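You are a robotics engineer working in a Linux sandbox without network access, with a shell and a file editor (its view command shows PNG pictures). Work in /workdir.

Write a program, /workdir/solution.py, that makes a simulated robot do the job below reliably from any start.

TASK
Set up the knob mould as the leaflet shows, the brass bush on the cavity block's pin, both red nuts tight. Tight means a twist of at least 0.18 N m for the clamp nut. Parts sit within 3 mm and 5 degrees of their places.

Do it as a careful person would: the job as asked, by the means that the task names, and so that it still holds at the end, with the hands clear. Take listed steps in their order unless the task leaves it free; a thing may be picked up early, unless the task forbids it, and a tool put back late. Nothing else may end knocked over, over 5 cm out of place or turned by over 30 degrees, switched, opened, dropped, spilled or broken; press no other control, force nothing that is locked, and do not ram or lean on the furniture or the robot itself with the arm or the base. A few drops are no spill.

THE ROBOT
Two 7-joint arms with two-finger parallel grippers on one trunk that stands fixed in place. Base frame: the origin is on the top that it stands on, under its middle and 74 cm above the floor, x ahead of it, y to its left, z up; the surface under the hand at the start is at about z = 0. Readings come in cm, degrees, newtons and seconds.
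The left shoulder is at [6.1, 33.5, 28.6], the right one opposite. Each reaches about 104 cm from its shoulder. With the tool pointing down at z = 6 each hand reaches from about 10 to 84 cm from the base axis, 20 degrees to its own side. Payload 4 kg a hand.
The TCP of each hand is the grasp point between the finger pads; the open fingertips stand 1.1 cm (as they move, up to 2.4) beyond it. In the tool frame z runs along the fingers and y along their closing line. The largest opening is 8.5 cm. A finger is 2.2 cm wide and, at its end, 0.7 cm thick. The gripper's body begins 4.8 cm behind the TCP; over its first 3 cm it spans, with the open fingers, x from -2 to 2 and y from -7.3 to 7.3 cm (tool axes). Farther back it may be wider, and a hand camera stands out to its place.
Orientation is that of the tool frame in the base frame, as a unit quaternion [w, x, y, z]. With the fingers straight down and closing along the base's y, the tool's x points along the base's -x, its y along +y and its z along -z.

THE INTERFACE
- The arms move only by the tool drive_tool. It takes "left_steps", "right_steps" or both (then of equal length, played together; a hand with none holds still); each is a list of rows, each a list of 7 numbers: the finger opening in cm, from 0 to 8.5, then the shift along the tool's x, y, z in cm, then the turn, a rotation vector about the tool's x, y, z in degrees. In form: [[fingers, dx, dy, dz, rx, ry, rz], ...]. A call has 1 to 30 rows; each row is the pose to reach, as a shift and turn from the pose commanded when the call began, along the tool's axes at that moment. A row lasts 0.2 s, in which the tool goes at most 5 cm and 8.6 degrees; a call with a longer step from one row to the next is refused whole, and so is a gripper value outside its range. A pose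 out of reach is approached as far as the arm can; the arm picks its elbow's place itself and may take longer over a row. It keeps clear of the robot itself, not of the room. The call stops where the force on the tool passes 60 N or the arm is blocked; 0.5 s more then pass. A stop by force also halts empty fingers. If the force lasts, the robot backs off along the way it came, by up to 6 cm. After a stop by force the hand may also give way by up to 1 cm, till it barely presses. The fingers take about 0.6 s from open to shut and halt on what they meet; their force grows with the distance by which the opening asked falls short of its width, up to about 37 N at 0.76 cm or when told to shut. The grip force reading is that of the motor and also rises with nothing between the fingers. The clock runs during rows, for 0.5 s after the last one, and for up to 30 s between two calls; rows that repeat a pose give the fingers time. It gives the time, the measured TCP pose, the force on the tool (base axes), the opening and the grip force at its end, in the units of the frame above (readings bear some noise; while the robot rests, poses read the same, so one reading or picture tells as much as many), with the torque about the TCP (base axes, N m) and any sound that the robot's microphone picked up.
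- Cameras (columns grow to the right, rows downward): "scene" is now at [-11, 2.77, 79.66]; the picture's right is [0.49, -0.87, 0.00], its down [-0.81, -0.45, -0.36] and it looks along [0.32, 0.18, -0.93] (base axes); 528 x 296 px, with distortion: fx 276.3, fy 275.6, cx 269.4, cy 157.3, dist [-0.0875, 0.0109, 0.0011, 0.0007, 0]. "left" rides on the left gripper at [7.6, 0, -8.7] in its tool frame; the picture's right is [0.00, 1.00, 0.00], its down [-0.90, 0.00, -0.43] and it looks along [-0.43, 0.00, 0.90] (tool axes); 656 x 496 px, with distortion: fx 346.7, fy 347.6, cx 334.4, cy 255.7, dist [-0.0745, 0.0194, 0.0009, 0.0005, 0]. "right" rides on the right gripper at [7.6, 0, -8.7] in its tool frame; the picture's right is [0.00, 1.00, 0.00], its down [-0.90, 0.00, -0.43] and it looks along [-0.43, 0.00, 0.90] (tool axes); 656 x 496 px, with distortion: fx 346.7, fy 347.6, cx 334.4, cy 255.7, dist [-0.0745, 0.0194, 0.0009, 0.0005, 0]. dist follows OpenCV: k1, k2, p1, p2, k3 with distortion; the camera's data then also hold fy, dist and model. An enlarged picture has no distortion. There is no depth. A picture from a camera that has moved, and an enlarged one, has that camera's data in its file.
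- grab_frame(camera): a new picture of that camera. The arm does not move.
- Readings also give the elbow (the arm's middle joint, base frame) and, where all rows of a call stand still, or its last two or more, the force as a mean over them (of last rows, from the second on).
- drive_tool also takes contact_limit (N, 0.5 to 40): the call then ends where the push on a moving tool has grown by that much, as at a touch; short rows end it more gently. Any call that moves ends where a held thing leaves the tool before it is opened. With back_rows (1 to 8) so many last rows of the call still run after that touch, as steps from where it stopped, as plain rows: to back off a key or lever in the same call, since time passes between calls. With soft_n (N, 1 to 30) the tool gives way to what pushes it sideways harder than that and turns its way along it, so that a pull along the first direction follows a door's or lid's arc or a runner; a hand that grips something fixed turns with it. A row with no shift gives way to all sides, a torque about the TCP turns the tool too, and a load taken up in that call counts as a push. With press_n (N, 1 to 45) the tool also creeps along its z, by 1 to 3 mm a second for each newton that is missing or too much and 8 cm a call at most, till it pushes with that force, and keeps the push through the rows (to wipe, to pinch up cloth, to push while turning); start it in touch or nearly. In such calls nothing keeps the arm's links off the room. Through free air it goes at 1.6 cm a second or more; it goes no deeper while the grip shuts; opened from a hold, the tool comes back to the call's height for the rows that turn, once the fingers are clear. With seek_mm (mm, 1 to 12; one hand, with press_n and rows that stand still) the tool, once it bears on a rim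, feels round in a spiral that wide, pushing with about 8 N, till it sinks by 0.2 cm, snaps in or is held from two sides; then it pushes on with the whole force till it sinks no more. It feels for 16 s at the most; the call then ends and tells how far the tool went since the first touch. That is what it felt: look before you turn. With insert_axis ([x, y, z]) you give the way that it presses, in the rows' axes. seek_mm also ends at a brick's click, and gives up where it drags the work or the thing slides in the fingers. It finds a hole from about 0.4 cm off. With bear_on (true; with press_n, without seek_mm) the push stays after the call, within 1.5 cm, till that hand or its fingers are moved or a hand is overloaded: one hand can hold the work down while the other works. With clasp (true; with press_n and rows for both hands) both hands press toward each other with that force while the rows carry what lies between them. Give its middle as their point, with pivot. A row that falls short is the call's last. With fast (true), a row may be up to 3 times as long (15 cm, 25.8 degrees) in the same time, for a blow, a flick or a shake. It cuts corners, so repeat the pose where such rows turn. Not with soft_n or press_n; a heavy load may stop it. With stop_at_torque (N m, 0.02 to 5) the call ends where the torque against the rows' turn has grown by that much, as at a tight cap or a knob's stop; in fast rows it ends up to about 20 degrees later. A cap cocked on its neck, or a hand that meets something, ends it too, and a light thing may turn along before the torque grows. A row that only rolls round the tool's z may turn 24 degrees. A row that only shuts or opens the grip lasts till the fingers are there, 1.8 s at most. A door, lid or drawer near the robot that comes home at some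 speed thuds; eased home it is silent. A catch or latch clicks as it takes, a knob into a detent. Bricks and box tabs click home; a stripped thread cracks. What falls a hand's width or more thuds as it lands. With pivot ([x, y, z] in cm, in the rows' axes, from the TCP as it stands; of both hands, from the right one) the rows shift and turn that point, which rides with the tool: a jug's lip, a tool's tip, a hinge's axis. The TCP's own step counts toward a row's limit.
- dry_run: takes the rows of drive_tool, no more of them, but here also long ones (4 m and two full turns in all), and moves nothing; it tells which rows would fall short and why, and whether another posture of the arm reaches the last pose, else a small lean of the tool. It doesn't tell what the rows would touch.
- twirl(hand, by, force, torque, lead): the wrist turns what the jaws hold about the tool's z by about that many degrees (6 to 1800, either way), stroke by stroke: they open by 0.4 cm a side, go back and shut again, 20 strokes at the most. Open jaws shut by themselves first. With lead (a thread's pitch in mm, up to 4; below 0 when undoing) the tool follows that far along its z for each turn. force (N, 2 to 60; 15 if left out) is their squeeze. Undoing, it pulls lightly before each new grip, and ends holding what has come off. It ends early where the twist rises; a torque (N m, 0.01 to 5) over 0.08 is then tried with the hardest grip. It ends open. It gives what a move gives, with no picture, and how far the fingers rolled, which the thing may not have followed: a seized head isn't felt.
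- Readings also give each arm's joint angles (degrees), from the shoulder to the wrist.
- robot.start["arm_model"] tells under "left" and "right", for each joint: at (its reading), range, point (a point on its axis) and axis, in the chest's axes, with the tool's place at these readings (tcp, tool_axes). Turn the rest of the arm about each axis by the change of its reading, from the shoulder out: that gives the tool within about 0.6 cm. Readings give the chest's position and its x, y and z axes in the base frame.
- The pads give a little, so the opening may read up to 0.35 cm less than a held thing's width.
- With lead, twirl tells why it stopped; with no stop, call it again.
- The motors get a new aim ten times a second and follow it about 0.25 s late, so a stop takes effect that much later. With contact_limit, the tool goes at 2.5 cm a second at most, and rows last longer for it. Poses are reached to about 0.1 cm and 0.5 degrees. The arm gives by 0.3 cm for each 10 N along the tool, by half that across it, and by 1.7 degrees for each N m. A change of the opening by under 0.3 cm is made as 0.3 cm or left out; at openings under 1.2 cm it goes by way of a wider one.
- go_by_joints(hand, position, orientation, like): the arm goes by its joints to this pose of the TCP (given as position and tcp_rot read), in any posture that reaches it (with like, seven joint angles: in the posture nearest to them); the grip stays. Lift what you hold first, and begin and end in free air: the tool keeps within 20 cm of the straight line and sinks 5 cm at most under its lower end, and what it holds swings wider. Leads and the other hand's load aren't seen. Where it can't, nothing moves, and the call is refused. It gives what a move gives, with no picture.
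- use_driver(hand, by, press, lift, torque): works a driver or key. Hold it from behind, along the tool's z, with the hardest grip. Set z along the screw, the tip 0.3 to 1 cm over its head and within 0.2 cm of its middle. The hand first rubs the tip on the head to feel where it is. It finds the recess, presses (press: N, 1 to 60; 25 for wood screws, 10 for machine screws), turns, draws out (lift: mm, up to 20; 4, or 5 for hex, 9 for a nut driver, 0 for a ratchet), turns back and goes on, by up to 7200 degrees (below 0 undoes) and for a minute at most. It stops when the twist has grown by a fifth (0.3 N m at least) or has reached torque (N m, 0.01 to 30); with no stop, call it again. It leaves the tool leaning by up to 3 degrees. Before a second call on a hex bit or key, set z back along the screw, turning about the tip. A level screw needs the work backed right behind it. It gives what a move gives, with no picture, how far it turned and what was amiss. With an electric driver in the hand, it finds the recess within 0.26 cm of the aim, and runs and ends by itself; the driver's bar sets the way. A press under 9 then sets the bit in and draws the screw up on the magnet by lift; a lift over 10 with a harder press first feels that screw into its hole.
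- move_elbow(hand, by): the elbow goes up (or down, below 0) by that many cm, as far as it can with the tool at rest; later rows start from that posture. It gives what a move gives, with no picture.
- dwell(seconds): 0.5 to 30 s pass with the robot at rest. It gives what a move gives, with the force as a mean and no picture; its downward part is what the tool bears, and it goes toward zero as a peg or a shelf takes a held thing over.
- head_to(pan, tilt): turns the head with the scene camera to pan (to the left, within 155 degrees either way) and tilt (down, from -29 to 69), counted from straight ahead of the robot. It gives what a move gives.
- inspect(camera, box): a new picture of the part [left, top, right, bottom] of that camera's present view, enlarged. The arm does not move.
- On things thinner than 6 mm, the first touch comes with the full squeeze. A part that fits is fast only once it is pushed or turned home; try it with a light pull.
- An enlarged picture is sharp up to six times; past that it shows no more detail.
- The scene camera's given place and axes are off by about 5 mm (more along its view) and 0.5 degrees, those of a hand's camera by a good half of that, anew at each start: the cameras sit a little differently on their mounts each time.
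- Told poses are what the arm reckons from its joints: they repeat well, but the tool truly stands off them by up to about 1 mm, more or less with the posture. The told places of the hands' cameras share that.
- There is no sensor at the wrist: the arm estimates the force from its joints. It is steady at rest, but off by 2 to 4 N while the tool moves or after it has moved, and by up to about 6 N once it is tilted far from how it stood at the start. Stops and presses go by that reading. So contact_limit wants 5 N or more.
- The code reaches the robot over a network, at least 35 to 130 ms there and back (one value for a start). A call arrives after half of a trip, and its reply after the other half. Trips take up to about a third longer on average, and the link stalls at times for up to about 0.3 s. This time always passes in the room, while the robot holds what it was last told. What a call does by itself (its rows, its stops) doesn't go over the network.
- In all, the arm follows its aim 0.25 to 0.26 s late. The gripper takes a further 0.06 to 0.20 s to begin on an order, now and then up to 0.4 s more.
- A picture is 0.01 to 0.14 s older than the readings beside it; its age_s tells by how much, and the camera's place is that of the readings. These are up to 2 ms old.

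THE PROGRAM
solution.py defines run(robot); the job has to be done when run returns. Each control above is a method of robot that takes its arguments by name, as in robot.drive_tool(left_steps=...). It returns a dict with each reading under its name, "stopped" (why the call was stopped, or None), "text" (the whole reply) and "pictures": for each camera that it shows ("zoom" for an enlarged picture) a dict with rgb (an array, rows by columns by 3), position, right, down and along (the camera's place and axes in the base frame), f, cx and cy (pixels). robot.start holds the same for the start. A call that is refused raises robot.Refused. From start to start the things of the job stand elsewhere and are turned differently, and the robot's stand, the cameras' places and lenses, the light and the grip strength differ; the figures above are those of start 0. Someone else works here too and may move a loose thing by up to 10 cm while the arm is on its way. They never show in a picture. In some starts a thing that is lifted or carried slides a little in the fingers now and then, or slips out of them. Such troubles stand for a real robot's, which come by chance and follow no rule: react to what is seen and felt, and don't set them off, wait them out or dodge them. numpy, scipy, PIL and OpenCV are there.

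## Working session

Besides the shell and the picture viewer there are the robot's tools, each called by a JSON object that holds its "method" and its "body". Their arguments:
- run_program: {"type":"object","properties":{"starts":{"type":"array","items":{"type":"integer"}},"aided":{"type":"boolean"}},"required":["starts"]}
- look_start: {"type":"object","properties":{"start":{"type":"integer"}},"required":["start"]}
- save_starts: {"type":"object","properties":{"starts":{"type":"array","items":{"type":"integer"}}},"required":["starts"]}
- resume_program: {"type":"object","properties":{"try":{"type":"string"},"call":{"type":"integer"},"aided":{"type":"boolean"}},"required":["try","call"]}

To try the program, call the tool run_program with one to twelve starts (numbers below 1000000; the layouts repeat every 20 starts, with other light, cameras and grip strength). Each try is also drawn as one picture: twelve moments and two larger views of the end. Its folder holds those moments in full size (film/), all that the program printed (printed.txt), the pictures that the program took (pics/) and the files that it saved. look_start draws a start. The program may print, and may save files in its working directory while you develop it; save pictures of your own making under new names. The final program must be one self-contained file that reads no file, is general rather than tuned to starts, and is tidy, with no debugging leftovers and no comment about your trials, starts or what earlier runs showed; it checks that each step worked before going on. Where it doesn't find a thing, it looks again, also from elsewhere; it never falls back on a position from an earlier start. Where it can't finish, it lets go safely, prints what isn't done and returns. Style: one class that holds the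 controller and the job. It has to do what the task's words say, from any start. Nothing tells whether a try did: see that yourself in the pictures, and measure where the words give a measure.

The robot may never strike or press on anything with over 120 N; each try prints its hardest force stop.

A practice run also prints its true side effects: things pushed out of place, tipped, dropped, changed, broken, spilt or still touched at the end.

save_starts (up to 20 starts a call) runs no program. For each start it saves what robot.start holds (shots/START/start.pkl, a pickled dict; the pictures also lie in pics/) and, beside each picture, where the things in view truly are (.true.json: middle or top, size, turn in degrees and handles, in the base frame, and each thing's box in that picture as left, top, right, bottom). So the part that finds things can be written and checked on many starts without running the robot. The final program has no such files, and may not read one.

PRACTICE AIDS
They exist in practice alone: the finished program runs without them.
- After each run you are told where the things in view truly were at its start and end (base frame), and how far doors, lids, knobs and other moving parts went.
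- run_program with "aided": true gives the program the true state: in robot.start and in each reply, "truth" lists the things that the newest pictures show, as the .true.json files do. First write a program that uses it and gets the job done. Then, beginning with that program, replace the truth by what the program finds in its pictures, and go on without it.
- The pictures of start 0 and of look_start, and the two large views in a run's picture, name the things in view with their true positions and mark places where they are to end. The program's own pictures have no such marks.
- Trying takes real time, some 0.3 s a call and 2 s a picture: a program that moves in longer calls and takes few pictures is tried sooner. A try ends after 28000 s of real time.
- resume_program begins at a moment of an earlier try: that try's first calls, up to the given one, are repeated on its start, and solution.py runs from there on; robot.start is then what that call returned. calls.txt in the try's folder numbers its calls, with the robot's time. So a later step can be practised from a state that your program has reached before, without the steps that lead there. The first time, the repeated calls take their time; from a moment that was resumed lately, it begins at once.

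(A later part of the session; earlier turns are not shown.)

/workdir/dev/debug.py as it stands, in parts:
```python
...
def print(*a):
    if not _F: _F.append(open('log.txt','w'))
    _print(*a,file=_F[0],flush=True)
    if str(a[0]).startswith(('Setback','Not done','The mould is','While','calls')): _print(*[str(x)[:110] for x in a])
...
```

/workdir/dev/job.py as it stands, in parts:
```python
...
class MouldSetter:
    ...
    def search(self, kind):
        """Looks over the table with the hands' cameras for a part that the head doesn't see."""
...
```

```bash
cd /workdir; cat dev/find.py
```

```text
from vision import *
# ---------------------------------------------------------------- finding things

USUAL_SUPPORT = {'bolster': 0.85, 'closed mould': 0.82, 'upper half': 0.88, 'cavity block': 0.8, 'sprue bush': 0.93,
                 'clamp nut': 0.64, 'brass bush': 0.88, 'guide pin': 0.78}
RESTING_TILTS = {'guide pin': (0, 90), 'brass bush': (0, 90), 'clamp nut': (0, 90, 180),
                 'sprue bush': (0, 57, 90, 180), 'cavity block': (0, 90, 152)}
RING = np.array([rot(angle * UP)[:, 0] for angle in range(0, 360, 15)])


def top_of(kind, pose):
    """The height of a slab's top."""
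    slab = SHAPES[kind].solids[0]
    return apply(pose, slab.middle + slab.half * UP)[2]


def ground(points, floors):
    """The height of the surface under each point: the table's, or the top of one of these (kind, pose)."""
    points = np.asarray(points, float)
    result = np.zeros(points.shape[:-1])
    for kind, pose in floors:
        inside = (np.abs(apply(inverse(pose), points)[..., :2]) < SHAPES[kind].solids[0].half[:2]).all(-1)
        result = np.maximum(result, inside * top_of(kind, pose))
    return result


@functools.lru_cache(None)
def body_points(kind):
    """Points on all edges of the part and on its sides."""
    return np.vstack([outline(kind, np.array(eye))[0] for eye in ((99.0, 0, 0), (0, 99.0, 0))])


def lowest(kind, pose):
    return apply(pose, body_points(kind))[:, 2].min()


def resting(kind, axes, place, level):
    """The part's pose with these axes, its middle over place and its lowest point on that level."""
    foot = np.asarray(place, float) - axes @ (size(kind)[1] / 2 * UP)
    return frame([foot[0], foot[1], level - (body_points(kind) @ axes[2]).min()], axes)


def attitudes(kind, tilts):
    """The axes of a round part at these tilts, toward all sides."""
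    return [rot(angle * UP) @ rot([0, slant, 0]) for slant in tilts
            for angle in np.linspace(0, 360, max(1, round(24 * math.sin(math.radians(slant)))), endpoint=False)
            if kind not in REVERSIBLE or (slant, angle) < (90, 180)]


def ways_to_rest(kind, near, eye, floors, askew):
    """Poses in which a part seen from eye at about the pose near may lie, each with the spread to fit it with.

    These are its usual ways to lie on a surface or across its edge; or, if askew, all attitudes."""
    ray, upright = middle_of(kind, near) - eye, rot(heading(near[:3, 0]) * UP)
    disc = (max(size(kind)[0], size(kind)[1] / 2) + 0.7) * np.vstack([RING, RING / 2])
    sink = 0.3 if kind in BLOCKS else 0.002
    ways = []
    for level in {0.0} | {top_of(*floor) for floor in floors}:
        place = eye + ray * (level + size(kind)[1] / 2 - eye[2]) / ray[2]
        heights = ground(place + disc, floors)
        if level not in heights:
            continue
        if askew:
            choices = [(axes, [1, 1, 0.8, 9, 9, 9]) for axes in attitudes(kind, range(0, 181, 15))]
        else:
            flat = [upright] if kind in BLOCKS else attitudes(kind, RESTING_TILTS[kind])
            choices = [(axes, [1, 1, sink, 1, 1, 8]) for axes in flat]
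            hinge = np.cross((heights > level) @ disc, UP)
            if np.linalg.norm(hinge) > 1:
                angles = (5, 10, 15) if kind in BLOCKS else (74, 82) if kind == 'guide pin' else (18, 30, 42)
                choices += [(rot(angle * hinge / np.linalg.norm(hinge)) @ upright, [1, 1, sink, 6, 6, 8]) for angle in angles]
        ways += [(resting(kind, axes, place, level), spread) for axes, spread in choices]
    return ways


def borne(kind, pose, floors):
    """Whether a part could rest at this pose: it neither floats nor is sunk in the surface under it."""
    middle, points = middle_of(kind, pose), apply(pose, body_points(kind))
    under = ground(middle + 0.6 * (points - middle), floors)
    return kind in BLOCKS or 8 < tilt(pose) < 86 or abs(points[:, 2].min() - under.max()) < 0.5


def fits(kind, view, near, radius, floors, askew):
    """The part fitted to the view in its likeliest ways to rest within radius of the pose near."""
    eye = view.pose[:3, 3]
    coarse = reduced(view, (8 if kind in BLOCKS else 14) / scale_at(view, near[:3, 3]))
    matches = [(found, spread) for pose, spread in ways_to_rest(kind, near, eye, floors, askew)
               for _, found in slide(kind, coarse, pose, radius) if askew or borne(kind, found, floors)]
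    matches.sort(key=lambda match: -evidence(kind, coarse, match[0]))
    tried = matches[:8] if askew else matches[:4] + [match for match in matches[4:] if tilt(match[0]) < 50]
    for start, spread in tried:
        pose = refine(kind, coarse, start, spread, (0.45, 0.3, 0.2) if kind in BLOCKS else (0.3, 0.2) if askew else (0.2,))
        pose = refine(kind, view, pose, spread, (0.15, 0.1, 0.06, 0.04))
        gap, ray = lowest(kind, start) - lowest(kind, pose), middle_of(kind, pose) - eye
        if kind not in BLOCKS and (not askew or abs(gap) < 0.4 or lowest(kind, pose) < 0):
            pose = shifted(pose, ray * gap / ray[2])
        if askew or borne(kind, pose, floors):
            yield pose


def recognise(kind, view, near, radius, floors, thorough):
    """The part's likeliest pose within radius of the pose near, and its support as a share of the usual one."""
    best, most, share = near, -math.inf, 0.0
    pictures = [view, by_tint(view, near[:3, 3])] if kind == 'guide pin' else [view]
    for askew, picture in itertools.product((False, True), pictures):
        if not askew or (thorough and kind not in BLOCKS and share < 0.88):
            for pose in fits(kind, picture, near, radius, floors, askew):
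                credit = colour_credit(kind, view, pose)
                weight = credit * evidence(kind, picture, pose) * (0.85 if askew else 1.1 if tilt(pose) < 3 else 1)
                if credit and weight > most:
                    best, most = pose, weight
                    share = credit * support(kind, picture, pose) / USUAL_SUPPORT[kind] * (0.8 if askew else 1)
    return best, share


def vividness(colour):
    return np.hypot(colour[..., 1], colour[..., 2]) / (colour[..., 0] + 16)


def tinted(colour, kind, slack=0, least=0.43):
    """Which of these Lab colours are the part's."""
    hue = np.degrees(np.arctan2(colour[..., 2], colour[..., 1]))
    return (hue > HUES[kind][0] - slack) & (hue < HUES[kind][1] + slack) & (vividness(colour) > least)


def steel_credit(view, pose):
    """Like colour_credit, for a guide pin. Standing, it mirrors the ground; lying, it is grey and its edges are faint."""
    axis = project(view, apply(pose, np.outer(np.linspace(0.4, 3.6, 16), UP)))
    across = (axis[-1] - axis[0])[::-1] * [-1, 1] + 1e-6
    across *= scale_at(view, middle_of('guide pin', pose)) / np.linalg.norm(across)
    core, *sides = (np.mean([sample(view.colour, axis + (offset + near) * across) for near in (-0.15, 0, 0.15)], 0)
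                    for offset in (0, -0.9, 0.9))
    dark = np.percentile(core[:, 0], 80) < max(0.5 * np.median(np.array(sides)[..., 0]), 18)
    if dark or seen_edges('guide pin', view, inverse(view.pose) @ pose)[3] < 0.45:
        return 0.0
    if tilt(pose) < 20:
        return 1.0
    tint, shade = (np.median(np.linalg.norm((sides - core) * [weight, 1, 1], axis=2), axis=1) for weight in (0, 0.3))
    return 0.0 if np.median(vividness(core)) > 0.14 or shade.min() < 2 else 1 + 0.2 * (tint > 4.5).sum()


def colour_credit(kind, view, pose):
    """How much the colours on and round a part at this pose add to its edges' support: 0 if they speak against it."""
    if kind not in HUES:
        return steel_credit(view, pose) if kind == 'guide pin' else 1.0
    middle = apply(pose, SHAPES[kind].solids[0].middle)
    circle = size(kind)[0] * scale_at(view, middle) * RING[:, :2]
    inner, outer = (sample(view.colour, project(view, middle) + share * circle) for share in (0.75, 1.9))
    return float(tinted(inner, kind, 8, 0.2).mean() > 0.35 and (vividness(outer) > 0.55).mean() < 0.55)


def patches(kind, view):
    """The patches of the part's colour in a plan view, each as the points of its pixels."""
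    mask = tinted(cv2.GaussianBlur(view.colour, (0, 0), 1.0), kind) & view.valid
    mask = cv2.morphologyEx(mask.astype(np.uint8), cv2.MORPH_OPEN, np.ones((3, 3)))
    count, labels, stats, _ = cv2.connectedComponentsWithStats(cv2.dilate(mask, np.ones((7, 7))))
    return [on_level(view, np.argwhere((labels == k) & (mask > 0))[:, ::-1], 2.0) for k in range(1, count)
            if stats[k, cv2.CC_STAT_AREA] > 120]


def blanked(view, mask):
    keep = (mask == 0)[..., None]
    return SimpleNamespace(**{**vars(view), 'field': view.field * keep, 'colour': view.colour * keep})


def without(view, covers):
    """The view with these (pose, solids) blanked out."""
    mask = np.zeros(view.valid.shape, np.uint8)
    for pose, solids in covers:
        for solid in solids:
            around = RING if solid.round else np.sign(RING[3::6]) * [1, 1, 0]
            hull = solid.middle + np.vstack([around + UP, around - UP]) * (solid.half + 0.2)
            cv2.fillConvexPoly(mask, cv2.convexHull(project(view, apply(pose, hull)).astype(np.int32)), 1)
    return blanked(view, mask)


def hints(kind, view, area):
    """Rough poses where the part may be in a plan view of the area, the likeliest first."""
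    centre = np.array([area[0] + area[1], area[2] + area[3], 2 * BOARD_TOP]) / 2
    if kind in HUES:
        spots = [patch for patch in patches(kind, view) if np.ptp(patch, axis=0).max() < 2 * size(kind)[0] + 2.5]
        return [frame(patch.mean(0) - UP) for patch in sorted(spots, key=len, reverse=True)[:8]]
    if kind in BLOCKS:
        view, radius = reduced(view, 4 / scale_at(view, centre)), max(area[1] - area[0], area[3] - area[2]) / 2
        found = [match for angle in range(0, 180, 5) for match in slide(kind, view, frame(centre, rot(angle * UP)), radius, 2)]
    else:
        vivid = cv2.dilate((vividness(view.colour) > 0.5).astype(np.uint8), np.ones((7, 7)))
        view, found = blanked(view, vivid), []
        for x, y in itertools.product(np.arange(area[0] + 4, area[1], 8), np.arange(area[2] + 4, area[3], 8)):
            found += slide(kind, view, frame([x, y, BOARD_TOP / 2]), 4.2, 2)
            for angle in range(0, 180, 10):
                found += slide(kind, view, resting(kind, rot(angle * UP) @ rot([0, 90, 0]), [x, y, 0], 0.6), 4.2)
    chosen = []
    for _, pose in sorted(found, key=lambda match: -match[0]):
        if len(chosen) < 8 and all(np.linalg.norm(middle_of(kind, pose) - middle_of(kind, other)) > 2 for other in chosen):
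            chosen.append(pose)
    return chosen


def find_board(view, area):
    """The board's pose in a plan view of the area; the view's camera is corrected so that it lies on the table."""
    centre = np.array([area[0] + area[1], area[2] + area[3], 0]) / 2
    scale = scale_at(view, centre)
    coarse = reduced(view, 3 / scale)
    matches = [match for angle in range(-20, 21, 2) for match in slide('board', coarse, frame(centre, rot(angle * UP)), 28)]
    board = max(matches, key=lambda match: match[0])[1]
    for picture, reaches in ((reduced(view, 7 / scale), (1.5, 1.0, 0.6, 0.4, 0.3)), (view, (0.3, 0.2, 0.15))):
        values = adjust('board', picture, lambda v: inverse(view.pose @ twist(v[:6])) @ board @ twist(v[6:]),
                        [0.5, 0.5, 0.8, 0.5, 0.5, 0.5, 9, 9, 0.001, 0.001, 0.001, 9], reaches)
        view.pose, board = view.pose @ twist(values[:6]), board @ twist(values[6:])
    return board


def find_parts(view, area, wanted, floors, covers, allowed, thorough=False):
    """The wanted parts {kind: count} in a plan view, away from what covers hide, at places that are allowed."""
    found, covers = [], list(covers)
    for kind, count in wanted.items():
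        free = without(view, covers)
        rough = [pose for pose in hints(kind, free, area) if allowed(kind, pose)][:3 if kind in BLOCKS else 8]
        seen = [recognise(kind, free, pose, 1.2, floors, thorough) for pose in rough]
        for pose, score in sorted(seen, key=lambda fit: -fit[1]):
            same = [part for part in found if part.kind == kind]
            if score > 0.64 and len(same) < count and allowed(kind, pose) and all(
                    np.linalg.norm((middle_of(kind, pose) - middle_of(kind, part.pose))[:2]) > 1.5 for part in same):
                found.append(SimpleNamespace(kind=kind, pose=pose, score=score))
                covers.append((pose, SHAPES[kind].solids))
    return found


def find_in_hand(kind, view, near, swung):
    """The pose of a part that may have slid, or even swung, between the fingers, and its support."""
    coarse = reduced(view, 14 / scale_at(view, near[:3, 3]))
    turns = range(-18, 19, 6) if swung else [0]
    starts = [displaced(kind, near, [0, 0, z, 0, turn, 0]) for z in np.arange(-1.0, 1.5, 0.2) for turn in turns]
    starts = [near] + sorted(starts, key=lambda pose: -evidence(kind, coarse, pose))[:3]
    spread = [0.2, 0.05, 0.2, 0.5, 3, 0.5] if kind in BLOCKS else [0.002, 0.03, 0.2, 0.1, 1.5, 0.1]
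    poses = [refine(kind, view, pose, spread, (0.2, 0.12, 0.07, 0.04)) for pose in starts]
    best = max(poses, key=lambda pose: evidence(kind, view, pose) * (1.15 if pose is poses[0] else 1))
    return best, support(kind, view, best)


def find_in_seat(kind, view, seat, depth):
    """The pose of a part that stands on the seat's axis, up to depth over it, and its support."""
    coarse = reduced(view, 20 / scale_at(view, seat[:3, 3]))
    starts = sorted((seat @ frame(height * UP) for height in np.arange(0.1, depth, 0.1)),
                    key=lambda pose: -evidence(kind, coarse, pose))
    pose = max((refine(kind, view, start, [0.002, 0.002, 0.3, 0.7, 0.7, 0.5], (0.12, 0.07, 0.04))
                for start in [seat] + starts[:4]), key=lambda pose: support(kind, view, pose))
    return pose, support(kind, view, pose)


def solve_mount(sightings, level, firm):
    """How a camera sits off its assumed place, from (camera pose, bolster pose) as seen from several sides.

    The bolster rests on that level, if firm with all its feet. Also gives its pose and the error that is left."""
    corners = np.array([[x, y, PLATE] for x in (-5.0, 5.0) for y in (-3.0, 3.0)])
    first = sightings[0][1]

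    def errors(values):
        pose = first @ twist(values[6:])
        true = apply(pose, corners)
        misses = [apply(camera @ twist(values[:6]) @ inverse(camera) @ seen, corners) - true for camera, seen in sightings]
        gaps = apply(pose, FEET)[:, 2] - level
        return np.r_[np.ravel(misses) / 0.08, values[:6] / 0.4, gaps / 0.02 if firm else gaps.min() / 0.1]

    values = least_squares(errors, np.zeros(12)).x
    return twist(values[:6]), first @ twist(values[6:]), 0.08 * float(errors(values)[:12 * len(sightings)].std())
```

```bash
cd /workdir; cat dev/geo.py dev/shapes.py dev/arm.py
```

```text
"""Sets up the knob mould as its leaflet shows. Lengths are in cm, angles in degrees."""
import collections
import functools
import heapq
import itertools
import math
from types import SimpleNamespace

import cv2
import numpy as np
from scipy.optimize import least_squares
from scipy.spatial.transform import Rotation

UP = np.array([0.0, 0.0, 1.0])


# ---------------------------------------------------------------- geometry

def rot(vector):
    return Rotation.from_rotvec(np.array(vector, float), degrees=True).as_matrix()


def rotvec(matrix):
    return Rotation.from_matrix(matrix).as_rotvec(degrees=True)


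def frame(place=(0, 0, 0), axes=None):
    pose = np.eye(4)
    pose[:3, 3] = place
    if axes is not None:
        pose[:3, :3] = axes
    return pose


def twist(values):
    """The pose made of a shift and a rotation vector."""
    return frame(values[:3], rot(values[3:6]))


def inverse(pose):
    return frame(-pose[:3, :3].T @ pose[:3, 3], pose[:3, :3].T)


def apply(pose, points):
    return np.asarray(points, float) @ pose[:3, :3].T + pose[:3, 3]


def shifted(pose, by):
    return frame(pose[:3, 3] + by, pose[:3, :3])


def apart(a, b):
    return float(np.linalg.norm(a[:3, 3] - b[:3, 3]))


def wrap(angle):
    return (angle + 180) % 360 - 180


def heading(vector):
    return math.degrees(math.atan2(vector[1], vector[0]))


def swing(a, b):
    """The rotation vector that takes direction a to direction b by the shortest way."""
    axis = np.cross(a, b)
    size = np.linalg.norm(axis)
    angle = math.degrees(math.atan2(size, np.dot(a, b)))
    return axis / size * angle if size > 1e-9 else np.array([angle, 0.0, 0.0])


def between(a, b):
    return float(np.linalg.norm(swing(a, b)))


def tilt(pose):
    return between(pose[:3, 2], UP)


from geo import *
# ---------------------------------------------------------------- the kit

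BOARD_TOP = 1.2
PLATE = 2.2
STUDS = ((5.6, 0.0), (-5.6, 0.0))
PIN_HOLES = ((3.4, 1.7), (-3.4, -1.7))


def rod(radius, low, high, x=0.0, y=0.0):
    return SimpleNamespace(round=True, middle=np.array([x, y, (low + high) / 2]),
                           half=np.array([radius, radius, (high - low) / 2]))


def box(half_x, half_y, low, high, x=0.0, y=0.0):
    return SimpleNamespace(round=False, middle=np.array([x, y, (low + high) / 2]),
                           half=np.array([half_x, half_y, (high - low) / 2]))


def shape(solids, rings=(), step=0.12):
    """A part, its z along its axis from its foot: solids, and rings (radius, z, x, y) seen on them."""
    return SimpleNamespace(solids=solids, rings=[(*ring, 0.0, 0.0)[:4] for ring in rings], step=step)


FEET = [[x, y, 0] for x in (-6.6, 6.6) for y in (-3.0, 3.0)]
STUD_RODS = [rod(0.385, PLATE, 6.6, *xy) for xy in STUDS]
STUD_ENDS = [(0.27, 6.8, *xy) for xy in STUDS]
UPPER_HOLES = [(1.125, 0.0, 0.0)] + [(0.64, *xy) for xy in PIN_HOLES] + [(0.567, *xy) for xy in STUDS]
SHAPES = {
    'board': shape([box(14.0, 33.0, 0, BOARD_TOP)], step=0.5),
    'bolster': shape([box(7.2, 3.6, 0.2, PLATE)] + STUD_RODS,
                     [(2.14, PLATE)] + [(0.633, PLATE, *xy) for xy in PIN_HOLES] + STUD_ENDS, 0.25),
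    'upper half': shape([box(7.0, 2.8, 0, 2.8)], [(radius, 2.8, x, y) for radius, x, y in UPPER_HOLES], 0.25),
    'closed mould': shape([box(7.2, 3.6, 0.2, PLATE), box(7.0, 2.8, PLATE, 5.0)] + STUD_RODS,
                          [(radius, 5.0, x, y) for radius, x, y in UPPER_HOLES] + STUD_ENDS, 0.25),
    'guide pin': shape([rod(0.5, 0.125, 3.875)], [(0.38, 0.0), (0.38, 4.0)]),
    'cavity block': shape([rod(2.0, 0.1, 2.2), rod(0.5, 2.2, 2.94)], [(1.396, 2.2), (0.4, 3.05)]),
    'brass bush': shape([rod(0.8, 0, 1.5)], [(0.605, 0.0), (0.605, 1.5)]),
    'sprue bush': shape([rod(1.5, 0.79, 1.9), rod(0.98, 0, 0.79)], [(0.597, 1.9)]),
    'clamp nut': shape([rod(1.39, 0.38, 1.4), rod(0.8, 0, 0.38)], [(0.43, 1.4), (0.43, 0.0)]),
}
BLOCKS = ('bolster', 'upper half', 'closed mould')
REVERSIBLE = ('guide pin', 'brass bush')
HUES = {'clamp nut': (5, 44), 'cavity block': (44, 73), 'brass bush': (73, 102), 'sprue bush': (-105, -55)}
FIXTURES = [rod(1.0, BOARD_TOP, 2.4, -10.0, 18.5), rod(1.0, BOARD_TOP, 2.4, -10.0, 13.5),
            rod(0.7, BOARD_TOP, 2.4, -6.9, -20.8)]
LABEL = box(1.0, 5.8, BOARD_TOP, BOARD_TOP, 12.6, -26.5)
TRUNK = [rod(5.0, 0, 12), box(6.0, 2.8, 12, 16), rod(5.5, 0, 36, 6.0, 33.2), rod(5.5, 0, 36, 6.0, -33.2)]


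@functools.lru_cache(None)
def size(kind):
    """The part's greatest radius about its axis, and its height."""
    solids = SHAPES[kind].solids
    return (solids[0].half[0] if solids[0].round else float(np.hypot(*solids[0].half[:2])),
            max(solid.middle[2] + solid.half[2] for solid in solids))


def middle_of(kind, pose):
    return apply(pose, size(kind)[1] / 2 * UP)


def distances(points, pose, solids):
    """How far each point lies outside the solids at this pose."""
    local = apply(inverse(pose), points)
    result = np.full(local.shape[:-1], np.inf)
    for solid in solids:
        out = np.abs(local - solid.middle)
        if solid.round:
            out[..., 0], out[..., 1] = np.hypot(out[..., 0], out[..., 1]), 0
        out -= solid.half
        result = np.minimum(result, np.linalg.norm(np.maximum(out, 0), axis=-1) + np.minimum(out.max(-1), 0))
    return result
from find import *
# ---------------------------------------------------------------- the arms and their grasps

SHOULDERS = {'left': np.array([6.1, 33.5, 28.6]), 'right': np.array([6.1, -33.5, 28.6])}
SIDES = {'left': 1, 'right': -1}
WRIST = 30.95
GRIPS = {  # the width between the fingers, and the height of the fingertips over the part's foot
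    'bolster': (7.2, 0.8), 'closed mould': (7.2, 0.8), 'upper half': (5.6, 1.0), 'guide pin': (1.0, 2.4),
    'cavity block': (4.0, 1.35), 'brass bush': (1.6, 0.98), 'sprue bush': (3.0, 0.98), 'clamp nut': (2.75, 0.5)}


def fingertip(width):
    """How far the fingertips stand beyond the TCP at this opening."""
    return math.sqrt(5.715 ** 2 - (width / 2 - 0.6) ** 2) - 3.285


def finger_solids(width):
    tip, half = fingertip(width), width / 2
    return [solid for side in (-1, 1) for solid in (
        box(1.1, 0.375, tip - 3.75, tip, 0, side * (half + 0.375)),
        box(0.8, 0.4, tip - 3.75, tip - 0.6, 0, side * (half + 1.15)),
        box(2.0, 1.55, tip - 5.7, tip - 3.7, 0, side * (half + 1.55)))]


def skin(solid, spacing):
    """Points all over the solid's surface."""
    if solid.round:
        angle = np.linspace(0, 2 * np.pi, math.ceil(2 * np.pi * solid.half[0] / spacing), endpoint=False)
        levels = np.linspace(-1, 1, math.ceil(2 * solid.half[2] / spacing) + 1)
        points = np.vstack([np.c_[np.cos(angle), np.sin(angle), np.full_like(angle, z)] for z in levels])
    else:
        points = np.array(list(itertools.product(*(np.linspace(-1, 1, math.ceil(2 * half / spacing) + 1)
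                                                   for half in solid.half))))
        points = points[np.abs(points).max(1) > 0.999]
    return solid.middle + points * solid.half


@functools.lru_cache(None)
def hand_points(width):
    """Points on the fingers, the gripper's body, its camera and the wrist, in the tool's frame."""
    return np.vstack([skin(solid, 0.65) for solid in finger_solids(width)]
                     + [skin(box(2.0, 7.3, -7.8, -4.8), 0.9), skin(box(3.65, 2.6, -14, -7.3, 6.65), 1.1),
                        skin(rod(4.7, -14, -7.8), 1.2), skin(rod(5.5, -36, -14), 2.5)])


def pointing_down(azimuth):
    """The axes of a tool that points down, with its camera toward that azimuth."""
    return rot(azimuth * UP) @ np.diag([1.0, -1.0, -1.0])


def posture(hand, pose):
    """The tool's lean and azimuth, the bearing of its wrist from the shoulder, and the wrist's distance."""
    lean = swing(-UP, pose[:3, 2])
    wrist = pose[:3, 3] - WRIST * pose[:3, 2] - SHOULDERS[hand]
    return SimpleNamespace(lean=lean, azimuth=heading(rot(-lean) @ pose[:3, 0]), bearing=heading(wrist),
                           distance=float(np.linalg.norm(wrist)))


def strain(hand, pose):
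    """A cost that grows toward the limits of the arm's reach and of its roll; infinite beyond them."""
    arm = posture(hand, pose)
    stretch, roll = abs(arm.distance - 47.7) / 20.2, abs(wrap(arm.azimuth - arm.bearing)) / 160
    return 2 * stretch ** 4 + roll ** 6 if max(stretch, roll) < 1 else math.inf


def strain_over(hand, place):
    """The strain, 8 at most, of pointing the hand down at that place."""
    return min(strain(hand, frame(place + 2 * UP, pointing_down(heading(place - SHOULDERS[hand])))), 8)


def path(hand, stops, roll):
    """Closely spaced poses through these stops; the wrist has that roll at first and never passes its limit."""
    poses = []
    for a, b in zip(stops, stops[1:]):
        start, end = posture(hand, a), posture(hand, b)
        roll += wrap(start.azimuth - start.bearing - roll)
        turn = wrap(end.azimuth - start.azimuth)
        if abs(turn) > 12:
            turn = wrap(end.azimuth - end.bearing) - roll + wrap(end.bearing - start.bearing)
        roll += turn - wrap(end.bearing - start.bearing)
        count = math.ceil(max(apart(a, b) / 4, (abs(turn) + np.linalg.norm(end.lean - start.lean)) / 8, 1e-3))
        for share in np.arange(1, count + 1) / count:
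            axes = rot(start.lean + share * (end.lean - start.lean)) @ pointing_down(start.azimuth + share * turn)
            poses.append(frame(a[:3, 3] + share * (b[:3, 3] - a[:3, 3]), axes))
    return poses


def crowding(poses, points, obstacles):
    """A cost that grows as points, riding on each of these poses, come near the obstacles; infinite at a touch."""
    cloud = np.vstack([apply(pose, points) for pose in poses])
    cost = 0.0
    for pose, solids in obstacles:
        if distances(cloud[::9], pose, solids).min() < 5:
            gap = distances(cloud, pose, solids).min()
            if gap < 0.1:
                return math.inf
            cost += 2 * max(1.6 - gap, 0) ** 2 + 200 * max(0.3 - gap, 0)
    return cost


def holds(kind, pose):
    """Ways to set the fingers at the part, as (cost, their width, the pose of their tips in its frame, its pose)."""
    width, height = GRIPS[kind]
    body = SHAPES[kind].solids[0]
    if kind in BLOCKS:
        rolls = {0, -round(math.degrees(math.asin(pose[2, 1])))}
        for spin, lean, along, higher, roll in itertools.product(
                (0, 180), (0, -12, 12, -20, 20), (0, -1, 1, -1.6, 1.6), (0, 0.6, -0.5), rolls):
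            tips = frame([along, 0, height + higher], rot([roll, 0, 0]) @ pointing_down(spin) @ rot([0, lean, 0]))
            yield abs(lean) / 8 + along ** 2 + 2 * abs(higher) + abs(roll) / 2, width, tips, pose
        return
    for axis in (pose[:3, 2], -pose[:3, 2])[:2 if kind in REVERSIBLE else 1]:
        part = frame(middle_of(kind, pose) - axis * size(kind)[1] / 2,
                     rot(swing(UP, axis)) @ rot((5 < between(UP, axis) < 175) * heading(axis) * UP))
        for spin, side, aside in itertools.product(range(0, 360, 15), (-1, 1), (0, -0.65, 0.65)):
            for lean in (0, 20, 35, 45)[side < 0:]:
                low = max(height, 0.12 + 1.1 * math.sin(math.radians(lean)))
                tips = frame(low * UP, pointing_down(spin)) @ frame([aside, 0, 0], rot([0, side * lean, 0]))
                yield lean / 8 + 6 * abs(aside), width, tips, part
            for lean in (70, 90, 110, 135, 160, 180):
                tips = frame(body.middle, pointing_down(spin) @ rot([0, side * lean, 0])) @ frame([aside, 0, 0.7])
                yield 14 + 12 * (lean > 135) + abs(aside), width, tips, part
            endwise = frame(size(kind)[1] / 2 * UP, rot(spin * UP) @ rot([90 * side, 0, 0]))
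            yield 24 + abs(aside), size(kind)[1], endwise @ frame([1.4 * aside, 0, min(size(kind)[0] - 0.15, 0.8)]), part


def grasps(kind, pose, floors):
    """Ways to grasp the part at this pose, as (cost, the fingers' width, the tool's pose, the part's pose).

    The dear ones only serve to turn the part over or to take it out of a corner."""
    body = SHAPES[kind].solids[0]
    flank = body.middle + np.outer(np.linspace(-1, 1, 40), body.half * UP)
    for cost, width, tips, part in holds(kind, pose):
        tips = part @ tips
        if tips[2, 2] < -0.6:
            corners = apply(tips, [[x, y, 0] for x in (-1.1, 1.1) for y in (-width / 2 - 0.4, width / 2 + 0.4)])
            lift = max(0.0, (ground(corners, floors) + 0.12 - corners[:, 2]).max())
            tips = shifted(tips, lift * UP)
            across = part[:3, :3].T @ tips[:3, 1] * [1, 1, 0] * width / 2
            x, _, z = apply(inverse(tips) @ part, [flank + across, flank - across]).T
            held = 2 * body.half[2] * np.mean((np.abs(x) < 1.05 + 2 * (kind in BLOCKS)) & (z < 0), axis=0).min()
            if held > 0.4 + 0.3 * (kind in BLOCKS):
                cost += between(tips[:3, 2], -UP) / 30 + 4 * abs(tips[2, 1]) + 3 * lift
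                yield cost, width, tips @ frame(-fingertip(width) * UP), part
```

```bash
cd /workdir; cat dev/debug.py dev/build.py dev/exp_chaos.py dev/ed.py; cat dev/vision.py
```

```text
# ---- dev only
import time as _time, traceback as _tb, pickle as _pk
_N={'mould bolster':'bolster','upper mould half':'upper half'}
_print=print
_F=[]
def print(*a):
    if not _F: _F.append(open('log.txt','w'))
    _print(*a,file=_F[0],flush=True)
    if str(a[0]).startswith(('Setback','Not done','The mould is','While','calls')): _print(*[str(x)[:110] for x in a])
class _Spy:
    def __init__(s,r):
        s.r=r; s.n=0; s.truth={}; s.start=dict(r.start); s.Refused=r.Refused; s.pics=0
        if len(s.start.get('pictures') or {})<3:
            pics={}
            for c in ('scene','left','right'): q=r.grab_frame(camera=c); pics.update(q['pictures']); s.start.update(q)
            s.start['pictures']=pics
    def __getattr__(s,k):
        f=getattr(s.r,k)
        def g(**kw):
            s.n+=1; r=f(**kw)
            if k=='inspect': s.truth=r.get('truth') or []; s.pics+=1
            if k=='dry_run' and 'every row' not in r['text']: print('   #%d dry:'%s.n,r['text'][:150].replace('\n',' '))
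            elif r.get('stopped') and ('contact_limit' not in kw or 'as much as was asked' not in r['stopped']): print('   #%d stopped:'%s.n,r['stopped'])
            for l in r['text'].split('\n'):
                if 'sound' in l[:12] or 'heard' in l: print('   #%d'%s.n,l[:120])
            return r
        return g
def _log(self,tag,*a):
    R=self.robot; head='  #%d t%.0f %s %s'%(R.n,self.reading['t'],self.hand[0],tag)
    if tag in('see','load','seat'):
        th,pose,score,view=a[:4]; k=th.kind
        W=self.pose()@pose if tag=='load' else pose; m=middle_of(k,W)
        if k in('bolster','closed mould'): m=apply(W,[0,0,3.4])
        tr=[t for t in R.truth if _N.get(t['name'],t['name'])==k.replace('closed mould','bolster')]
        e=''
        if tr:
            t=min(tr,key=lambda t:np.linalg.norm(t['centre']-m)); e=' ERR %s tilt %s'%((m-t['centre']).round(2),t.get('tilt'))
        if tag=='load': x=' d %s %.1fdeg'%((middle_of(k,pose)-middle_of(k,th.pose)).round(2),between(pose[:3,2],th.pose[:3,2]))
        elif tag=='seat': x=' local %s %.1fdeg'%(a[4][:3,3].round(2),tilt(a[4]))
        else: x=' at %s tilt %.1f'%(m.round(2),tilt(W))
        print(head,k,'%.2f'%score+x+e)
        img=view.rgb.copy(); _,at,_,_=seen_edges(k,view,inverse(view.pose)@pose)
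        for p in at: cv2.circle(img,(int(p[0]*16),int(p[1]*16)),14,(255,0,255),-1,cv2.LINE_AA,4)
        cv2.imwrite('o%03d_%s.jpg'%(R.n,tag),img[:,:,::-1])
    elif tag=='twirl':
        print(head,self.pose()[:3,3].round(2),[l[:130] for l in a[0].split('\n') if not l.startswith(('t:','left','right','chest','head'))])
    else: print(head,*a)
MouldSetter.log=_log
_sv=MouldSetter.survey
def _survey(self):
    _sv(self); print('  #%d survey'%self.robot.n,' '.join('%s%s/%.2f/t%d'%(p.kind[:2],middle_of(p.kind,p.pose)[:2].round(1).tolist(),getattr(p,'score',1),tilt(p.pose)) for p in [self.mould]+self.parts if p))
MouldSetter.survey=_survey
def run(robot):
    t=_time.process_time(); s=_Spy(robot); MouldSetter(s).run(); print('calls',s.n,'pics',s.pics,'cpu %.0f'%(_time.process_time()-t))
import sys,re
out=''
for f in ('geo','shapes','vision','find','arm','job'):
    s=open('/workdir/dev/%s.py'%f).read()
    if f!='geo': s='\n\n'+s.split('\n',1)[1]
    out+=s
if 'final' in sys.argv:
    out=re.sub(r'\n    def log\(self, \*values\):\n        pass\n','',out)
    out=re.sub(r'^ *self\.log\(.*\n','',out,flags=re.M)
else: out+=open('/workdir/dev/debug.py').read()
open('/workdir/solution.py','w').write(out)
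compile(out,'solution.py','exec'); print(out.count('\n'),'lines')

_ins=MouldSetter.insert; _done=set(); _rng=[]
def _insert(self,step):
    if not _rng: _rng.append(np.random.default_rng(int(abs(self.mould.pose[0,3]*1e5))))
    rng=_rng[0]
    if id(step) not in _done:
        _done.add(id(step))
        if rng.random()<CHANCE.get(step.kind,0.7):
            share=0 if rng.random()<0.3 else rng.uniform(0.3,1.0)
            here=self.pose(); goal=shifted(here,share*((self.mould.pose@step.seat)[:3,3]-here[:3,3])*[1,1,0])@frame(axes=rot([*rng.uniform(-8,8,2),0]))
            try: self.go(goal)
            except RuntimeError: pass
            kind,self.last_seen=self.load.kind,self.pose()[:3,3]
            print('  #%d CHAOS drop'%self.robot.n,kind,round(share,2),self.last_seen.round(1)); self.release(); self.drive([np.zeros(6)]*3)
            raise RuntimeError('CHAOS '+kind)
    return _ins(self,step)
MouldSetter.insert=_insert
CHANCE={'guide pin':0.8,'upper half':0.5}
def sub(f,a,b,n=1):
    s=open('/workdir/dev/'+f).read(); assert s.count(a)>=1,(f,a); assert n==0 or s.count(a)==n,(f,a,s.count(a)); open('/workdir/dev/'+f,'w').write(s.replace(a,b))
def span(f,a,b,new):
    """replace from start of a up to (not including) b"""
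    s=open('/workdir/dev/'+f).read(); assert s.count(a)==1,(f,a,s.count(a)); i=s.index(a); j=len(s) if b is None else s.index(b,i+1)
    open('/workdir/dev/'+f,'w').write(s[:i]+new+s[j:])
from shapes import *
# ---------------------------------------------------------------- fitting shapes to pictures

def outline(kind, eye):
    """Points on the part's edges and on its contour as seen from eye, with their tangents."""
    part = SHAPES[kind]
    points, tangents = [], []

    def line(a, b):
        count = max(1, round(np.linalg.norm(b - a) / part.step))
        points.append(a + np.outer((np.arange(count) + 0.5) / count, b - a))
        tangents.append(np.tile((b - a) / np.linalg.norm(b - a), (count, 1)))

    def ring(radius, z, x, y):
        angle = np.linspace(0, 2 * np.pi, max(16, round(2 * np.pi * radius / part.step)), endpoint=False)
        cos, sin = np.cos(angle), np.sin(angle)
        points.append(np.c_[x + radius * cos, y + radius * sin, np.full_like(cos, z)])
        tangents.append(np.c_[-sin, cos, 0 * cos])

    for solid in part.solids:
        middle, half = solid.middle, solid.half
        if solid.round:
            out = (eye - middle)[:2]
            spread = math.acos(min(1.0, half[0] / max(np.linalg.norm(out), 1e-6)))
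            for side in (-1, 1):
                ring(half[0], middle[2] + side * half[2], *middle[:2])
                angle = math.atan2(out[1], out[0]) + side * spread
                edge = middle + half[0] * np.array([math.cos(angle), math.sin(angle), 0])
                if np.linalg.norm(out) > half[0] + 0.1 * abs(eye[2] - middle[2]):
                    line(edge - half[2] * UP, edge + half[2] * UP)
        else:
            for axis, a, b in itertools.product(range(3), (-1, 1), (-1, 1)):
                line(middle + half * np.roll([-1, a, b], axis), middle + half * np.roll([1, a, b], axis))
    for values in part.rings:
        ring(*values)
    return np.vstack(points), np.vstack(tangents)


def hidden(points, eye, solids, margin):
    """Which of the points lie behind the solids, these grown by margin."""
    result = np.zeros(len(points), bool)
    way = points - eye
    way = np.where(np.abs(way) < 1e-9, 1e-9, way)
    for solid in solids:
        start, half = eye - solid.middle, solid.half + margin
        a, b = (-half - start) / way, (half - start) / way
        enter, leave = np.minimum(a, b).max(1), np.maximum(a, b).min(1)
        if solid.round:
            square = (way[:, :2] ** 2).sum(1)
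            closest = -(way[:, :2] @ start[:2]) / square
            root = closest ** 2 - (start[:2] @ start[:2] - half[0] ** 2) / square
            span = np.where(root > 0, np.sqrt(np.abs(root)), -1.0)
            enter, leave = np.maximum(enter, closest - span), np.minimum(leave, closest + span)
        result |= (enter < leave) & (enter < 1) & (leave > 0)
    return result


def edges_of(colour, valid):
    """How strongly and which way the edges of a Lab picture run, its noise floor, and the edges as shares."""
    smooth = cv2.GaussianBlur(colour, (0, 0), 0.9)
    gx, gy = cv2.Sobel(smooth, cv2.CV_32F, 1, 0, scale=1 / 8), cv2.Sobel(smooth, cv2.CV_32F, 0, 1, scale=1 / 8)
    energy = (gx * gx + gy * gy).sum(2)
    edges = np.dstack([(gx * gx - gy * gy).sum(2), (2 * gx * gy).sum(2)]) * valid[..., None]
    floor = 4 * float(np.median(energy[valid])) + 0.05 if valid.any() else 1.0
    return dict(edges=edges, floor=floor, field=edges / (energy + floor)[..., None])


def make_view(rgb, focal, centre, pose, valid=None):
    """An undistorted picture with its camera and a field that tells how its edges run."""
    colour = cv2.cvtColor(rgb.astype(np.float32) / 255, cv2.COLOR_RGB2Lab)
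    valid = np.ones(rgb.shape[:2], bool) if valid is None else valid
    return SimpleNamespace(rgb=rgb, colour=colour, focal=focal, centre=np.array(centre, float), pose=pose, valid=valid,
                           screens=[], **edges_of(colour * np.float32([1, 1.3, 1.3]), valid))


def by_tint(view, place):
    """A coarse view with only the edges between tints: these outline bare steel, and ignore its highlights."""
    view = reduced(view, 14 / scale_at(view, place))
    shown = cv2.erode((view.valid & (view.colour[..., 0] > 0)).astype(np.uint8), np.ones((5, 5))) > 0
    return SimpleNamespace(**{**vars(view), **edges_of(view.colour * np.float32([0, 1, 1]), shown)})


def reduced(view, factor):
    """The view at a lower resolution."""
    if factor > 0.9:
        return view
    rgb = cv2.resize(view.rgb, None, fx=factor, fy=factor, interpolation=cv2.INTER_AREA)
    valid = cv2.resize(view.valid.astype(np.float32), None, fx=factor, fy=factor, interpolation=cv2.INTER_AREA) > 0.99
    small = make_view(rgb, view.focal * factor, (view.centre + 0.5) * factor - 0.5, view.pose, valid)
    small.screens = view.screens
    return small


def pixels(view, local):
    return view.centre + view.focal * local[..., :2] / np.maximum(local[..., 2:], 0.1)


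def project(view, points):
    return pixels(view, apply(inverse(view.pose), points))


def on_level(view, pixel, height):
    """Where the rays through these pixels meet the level plane at that height."""
    flat = (np.asarray(pixel, float) - view.centre) / view.focal
    ray = np.concatenate([flat, np.ones_like(flat[..., :1])], -1) @ view.pose[:3, :3].T
    return view.pose[:3, 3] + ray * (height - view.pose[2, 3]) / ray[..., 2:]


def scale_at(view, place):
    """Pixels to the centimetre at that place."""
    return view.focal / max(apply(inverse(view.pose), place)[2], 1.0)


def sample(image, at):
    at = np.asarray(at, np.float32)
    grid = at.reshape(-1, at.shape[-2] if at.ndim > 2 else 1, 2)
    return cv2.remap(image, grid, None, cv2.INTER_LINEAR).reshape(*at.shape[:-1], -1)


def seen_edges(kind, view, local, clip=True):
    """The edge points that the view should show of a part at this pose in the camera's frame.

    Gives the points, their pixels, their normals in the picture and their share of all facing edges."""
    eye = inverse(local)[:3, 3]
    points, tangents = outline(kind, eye)
    keep = ~hidden(points, eye, SHAPES[kind].solids, -0.012)
    facing = max(keep.sum(), 1)
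    at = pixels(view, apply(local, points))
    if clip:
        keep &= ((at > 2) & (at < np.array(view.valid.shape[::-1]) - 3)).all(1)
        keep[keep] = view.valid[at[keep, 1].astype(int), at[keep, 0].astype(int)]
        for pose, solids in view.screens:
            into = inverse(pose) @ view.pose
            keep &= ~hidden(apply(into @ local, points), into[:3, 3], solids, 0.08)
    along = pixels(view, apply(local, points + 0.01 * tangents)) - at
    normals = along[:, ::-1] * [-1, 1] / (np.linalg.norm(along, axis=1, keepdims=True) + 1e-12)
    return points[keep], at[keep], normals[keep], keep.sum() / facing


def doubled(normals):
    return np.c_[normals[:, 0] ** 2 - normals[:, 1] ** 2, 2 * normals[:, 0] * normals[:, 1]]


def agreement(kind, view, pose):
    """How well the picture bears out each edge point of the part at this pose: near 0 by chance, 1 at best."""
    _, at, normals, share = seen_edges(kind, view, inverse(view.pose) @ pose)
    return (sample(view.field, at) * doubled(normals)).sum(1) if share > 0.2 else np.zeros(1)


def support(kind, view, pose):
    return float(agreement(kind, view, pose).mean())


def evidence(kind, view, pose):
    """Like the support, but it also grows with the length of edge that the pose explains."""
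    return float((agreement(kind, view, pose) - 0.25).sum())


def nearest_edges(view, at, normals, reach):
    """Searches along each normal for an edge; gives the edges' pixels and how clear each is."""
    steps = np.arange(-math.ceil(reach) - 1, math.ceil(reach) + 2)
    profile = sample(view.edges, at[:, None] + steps[:, None] * normals[:, None])
    power = np.maximum((profile * doubled(normals)[:, None]).sum(2), 0)
    height = np.sqrt(power)
    peak = (height[:, 1:-1] > height[:, :-2]) & (height[:, 1:-1] >= height[:, 2:])
    clear = peak * (power / (power + 2 * view.floor))[:, 1:-1]
    best = (clear * np.exp(-(steps[1:-1] / reach) ** 2)).argmax(1)
    rows = np.arange(len(at))
    before, top, after = (height[rows, best + k] for k in range(3))
    offset = steps[best + 1] + np.clip(0.5 * (before - after) / np.minimum(before - 2 * top + after, -1e-9), -1, 1)
    return at + offset[:, None] * normals, clear[rows, best]


def adjust(kind, view, local_of, spread, reaches):
    """Fits parameters, zero at first and held to their spread, so that the part's edges meet the picture's.

    local_of(parameters) gives the part's pose in the camera's frame; reaches are the search widths."""
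    spread = np.array(spread, float)
    values = np.zeros(len(spread))
    for reach in reaches:
        local = local_of(values)
        points, at, normals, _ = seen_edges(kind, view, local)
        if len(points) < 8:
            break
        width = max(reach * view.focal / max(local[2, 3], 1.0), 2.0)
        targets, clear = nearest_edges(view, at, normals, width)
        trials = [pixels(view, apply(local_of(values + 1e-3 * unit), points)) for unit in np.diag(spread)]
        miss, *moved = (((spots - targets) * normals).sum(1) / max(width / 4, 0.6) for spots in [at] + trials)
        slopes = (np.array(moved) - miss).T / 1e-3
        step = np.zeros(len(spread))
        for _ in range(6):
            weight = 16 / len(points) * clear / (1 + (miss + slopes @ step) ** 2)
            step = -np.linalg.solve(slopes.T @ (slopes * weight[:, None]) + np.eye(len(spread)),
                                    slopes.T @ (miss * weight) + values / spread)
        values = values + step * spread
    return values


def displaced(kind, pose, values):
    """The part's pose after a shift and a turn about its middle."""
    middle = frame(middle_of(kind, pose))
    return middle @ twist(values) @ inverse(middle) @ pose


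def refine(kind, view, pose, spread, reaches=(0.3, 0.2, 0.12, 0.07, 0.04)):
    """The part's pose fitted to the view; spread says how free its shift and its turn are.

    The apparent size of a small part tells little of its distance, so it is fitted as well."""
    camera = inverse(view.pose)
    ray = apply(camera, middle_of(kind, pose))
    values = adjust(kind, view, lambda v: shifted(camera @ displaced(kind, pose, v), v[6] * ray),
                    [*spread, 1e-4 if kind in BLOCKS else 0.01], reaches)
    return displaced(kind, pose, values)


def slide(kind, view, pose, radius, count=1):
    """Slides the part's outline over the picture; gives the best matches on its level as (score, pose)."""
    _, at, normals, _ = seen_edges(kind, view, inverse(view.pose) @ pose, clip=False)
    middle = at.mean(0)
    if np.abs(at - middle).max() > 2 * max(view.valid.shape):
        return []
    corner = np.floor(at.min(0)).astype(int)
    cells = np.round(at - corner).astype(int)
    stencil = np.zeros((*(cells.max(0) + 1)[::-1], 2), np.float32)
    np.add.at(stencil, (cells[:, 1], cells[:, 0]), doubled(normals) / len(at))
    room = math.ceil(radius * scale_at(view, pose[:3, 3]))
    patch = cv2.warpAffine(view.field, np.float32([[1, 0, room - corner[0]], [0, 1, room - corner[1]]]),
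                           (stencil.shape[1] + 2 * room, stencil.shape[0] + 2 * room), flags=cv2.INTER_NEAREST)
    scores = cv2.matchTemplate(patch, stencil, cv2.TM_CCORR)
    level = apply(pose, SHAPES[kind].solids[0].middle)[2]
    found = []
    for _ in range(count):
        _, score, _, spot = cv2.minMaxLoc(scores)
        shift = on_level(view, middle + np.array(spot) - room, level) - on_level(view, middle, level)
        found.append((score, shifted(pose, shift)))
        cv2.circle(scores, spot, math.ceil(0.8 * scale_at(view, pose[:3, 3])), -1.0, -1)
    return found


def camera_pose(picture):
    axes = np.array([picture['right'], picture['down'], picture['along']], float).T
    return frame(picture['position'], Rotation.from_matrix(axes).as_matrix())


def plan_view(pictures, area, density):
    """One view straight down, from pictures that a camera took without moving.

    It covers area (x from, x to, y from, y to) with density pixels to the centimetre."""
    eye = np.array(pictures[0]['position'], float)
    pose = frame(eye, np.array([[0.0, -1, 0], [-1, 0, 0], [0, 0, -1]]))
    focal = density * eye[2]
    centre = density * np.array([area[3] - eye[1], area[1] - eye[0]])
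    extent = int(density * (area[3] - area[2])), int(density * (area[1] - area[0]))
    rays = pose[:3, :3] @ np.linalg.inv([[focal, 0, centre[0]], [0, focal, centre[1]], [0, 0, 1]])
    total, weights = np.zeros((*extent[::-1], 3), np.float32), np.zeros(extent[::-1], np.float32)
    for picture in pictures:
        lens = np.array([[picture['f'], 0, picture['cx']], [0, picture['f'], picture['cy']], [0, 0, 1]])
        warp = lens @ camera_pose(picture)[:3, :3].T @ rays
        ramps = [np.minimum(np.arange(n), np.arange(n)[::-1]) for n in picture['rgb'].shape[:2]]
        flags = cv2.INTER_LINEAR | cv2.WARP_INVERSE_MAP
        weight = cv2.warpPerspective(np.outer(*ramps).astype(np.float32), warp, extent, flags=flags)
        total += cv2.warpPerspective(picture['rgb'].astype(np.float32), warp, extent, flags=flags) * weight[..., None]
        weights += weight
    rgb = np.clip(total / np.maximum(weights, 1e-6)[..., None], 0, 255).astype(np.uint8)
    return make_view(rgb, focal, centre, pose, cv2.erode((weights > 0).astype(np.uint8), np.ones((9, 9))) > 0)
```

```bash
cd /workdir; grep -h "seat cavity" runs/027_start4/log.txt | head -12; echo; grep -h "seat cavity" runs/027_start2/log.txt | head -8; echo; grep -h " seat " runs/02[3457]_*/log.txt | python3 -c "
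import sys,re,collections
d=collections.defaultdict(list)
for l in sys.stdin:
    m=re.search(r'seat (\w+ \w+) ([\d.-]+) local \[\s*([-\d.]+)\s+([-\d.]+)\s+([-\d.]+)',l)
    if m: d[m[1]].append((float(m[2]),float(m[5])))
for k,v in d.items():
    print(k,len(v),sorted([x for x in v if x[1]>0.35 and x[0]>0.4])[:14])
"
```

```text
  #295 t383 r seat cavity block 0.52 local [-0.   -0.    0.66] 0.0deg ERR [-0.01  0.2   0.13] tilt 19
  #296 t383 r seat cavity block 0.52 local [ 0.   -0.    0.64] 0.0deg ERR [0.02 0.23 0.11] tilt 19
  #307 t400 r seat cavity block 0.52 local [-0.   -0.    0.61] 0.0deg ERR [0.01 0.21 0.08] tilt 19
  #318 t416 r seat cavity block 0.51 local [0.   0.   0.63] 0.0deg ERR [0.   0.23 0.1 ] tilt 19
  #329 t432 r seat cavity block 0.51 local [ 0.   -0.    0.63] 0.0deg ERR [0.03 0.24 0.1 ] tilt 19
  #340 t448 r seat cavity block 0.52 local [-0.    0.    0.62] 0.0deg ERR [0.04 0.24 0.09] tilt 19
  #367 t479 r seat cavity block 0.51 local [0.  0.  0.7] 0.1deg ERR [0.03 0.22 0.17] tilt 19
  #379 t497 r seat cavity block 0.51 local [-0.    0.    0.63] 0.0deg ERR [0.03 0.26 0.1 ] tilt 19
  #390 t514 r seat cavity block 0.51 local [-0.   -0.    0.66] 0.0deg ERR [0.03 0.26 0.13] tilt 19
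  #401 t531 r seat cavity block 0.51 local [-0.   -0.    0.66] 0.0deg ERR [0.02 0.25 0.12] tilt 19
  #412 t547 r seat cavity block 0.51 local [-0.    0.    0.64] 0.0deg ERR [0.04 0.27 0.11] tilt 19
  #440 t577 r seat cavity block 0.51 local [0.   0.   0.72] 0.0deg ERR [0.02 0.27 0.19] tilt 19

  #415 t552 l seat cavity block 0.18 local [ 0.   -0.   -0.04] 0.1deg ERR [2.75 8.35 0.93] tilt 0
  #418 t554 l seat cavity block 0.17 local [-0.  0. -0.] 0.0deg ERR [2.72 8.37 0.96] tilt 0
  #422 t561 l seat cavity block 0.14 local [-0.   -0.    0.91] 0.1deg ERR [2.76 8.35 1.88] tilt 0
  #457 t603 r seat cavity block 0.50 local [-0.   -0.    0.74] 0.1deg ERR [0.26 0.08 0.11] tilt 11
  #468 t620 r seat cavity block 0.45 local [0.   0.   0.54] 0.2deg ERR [ 0.26  0.1  -0.09] tilt 13
  #471 t625 r seat cavity block 0.19 local [ 0.   -0.    1.36] 0.1deg ERR [0.26 0.09 0.74] tilt 13
  #475 t631 r seat cavity block 0.32 local [-0.   -0.    0.59] 0.1deg ERR [ 0.24  0.07 -0.04] tilt 13
  #494 t651 r seat cavity block 0.23 local [-0.  -0.   1.5] 0.0deg ERR [0.24 0.09 0.88] tilt 13

guide pin 210 []
cavity block 145 [(0.45, 0.54), (0.5, 0.62), (0.5, 0.63), (0.5, 0.64), (0.5, 0.74), (0.51, 0.62), (0.51, 0.62), (0.51, 0.62), (0.51, 0.62), (0.51, 0.62), (0.51, 0.62), (0.51, 0.62), (0.51, 0.62), (0.51, 0.63)]
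brass bush 75 []
upper half 48 []
sprue bush 75 []
clamp nut 177 [(0.66, 0.76), (0.67, 0.7), (0.67, 0.75), (0.67, 0.86), (0.69, 0.69), (0.69, 0.73), (0.7, 0.71), (0.7, 0.73), (0.7, 0.8), (0.7, 0.88), (0.71, 0.74), (0.71, 0.74), (0.71, 0.75), (0.71, 0.84)]
```

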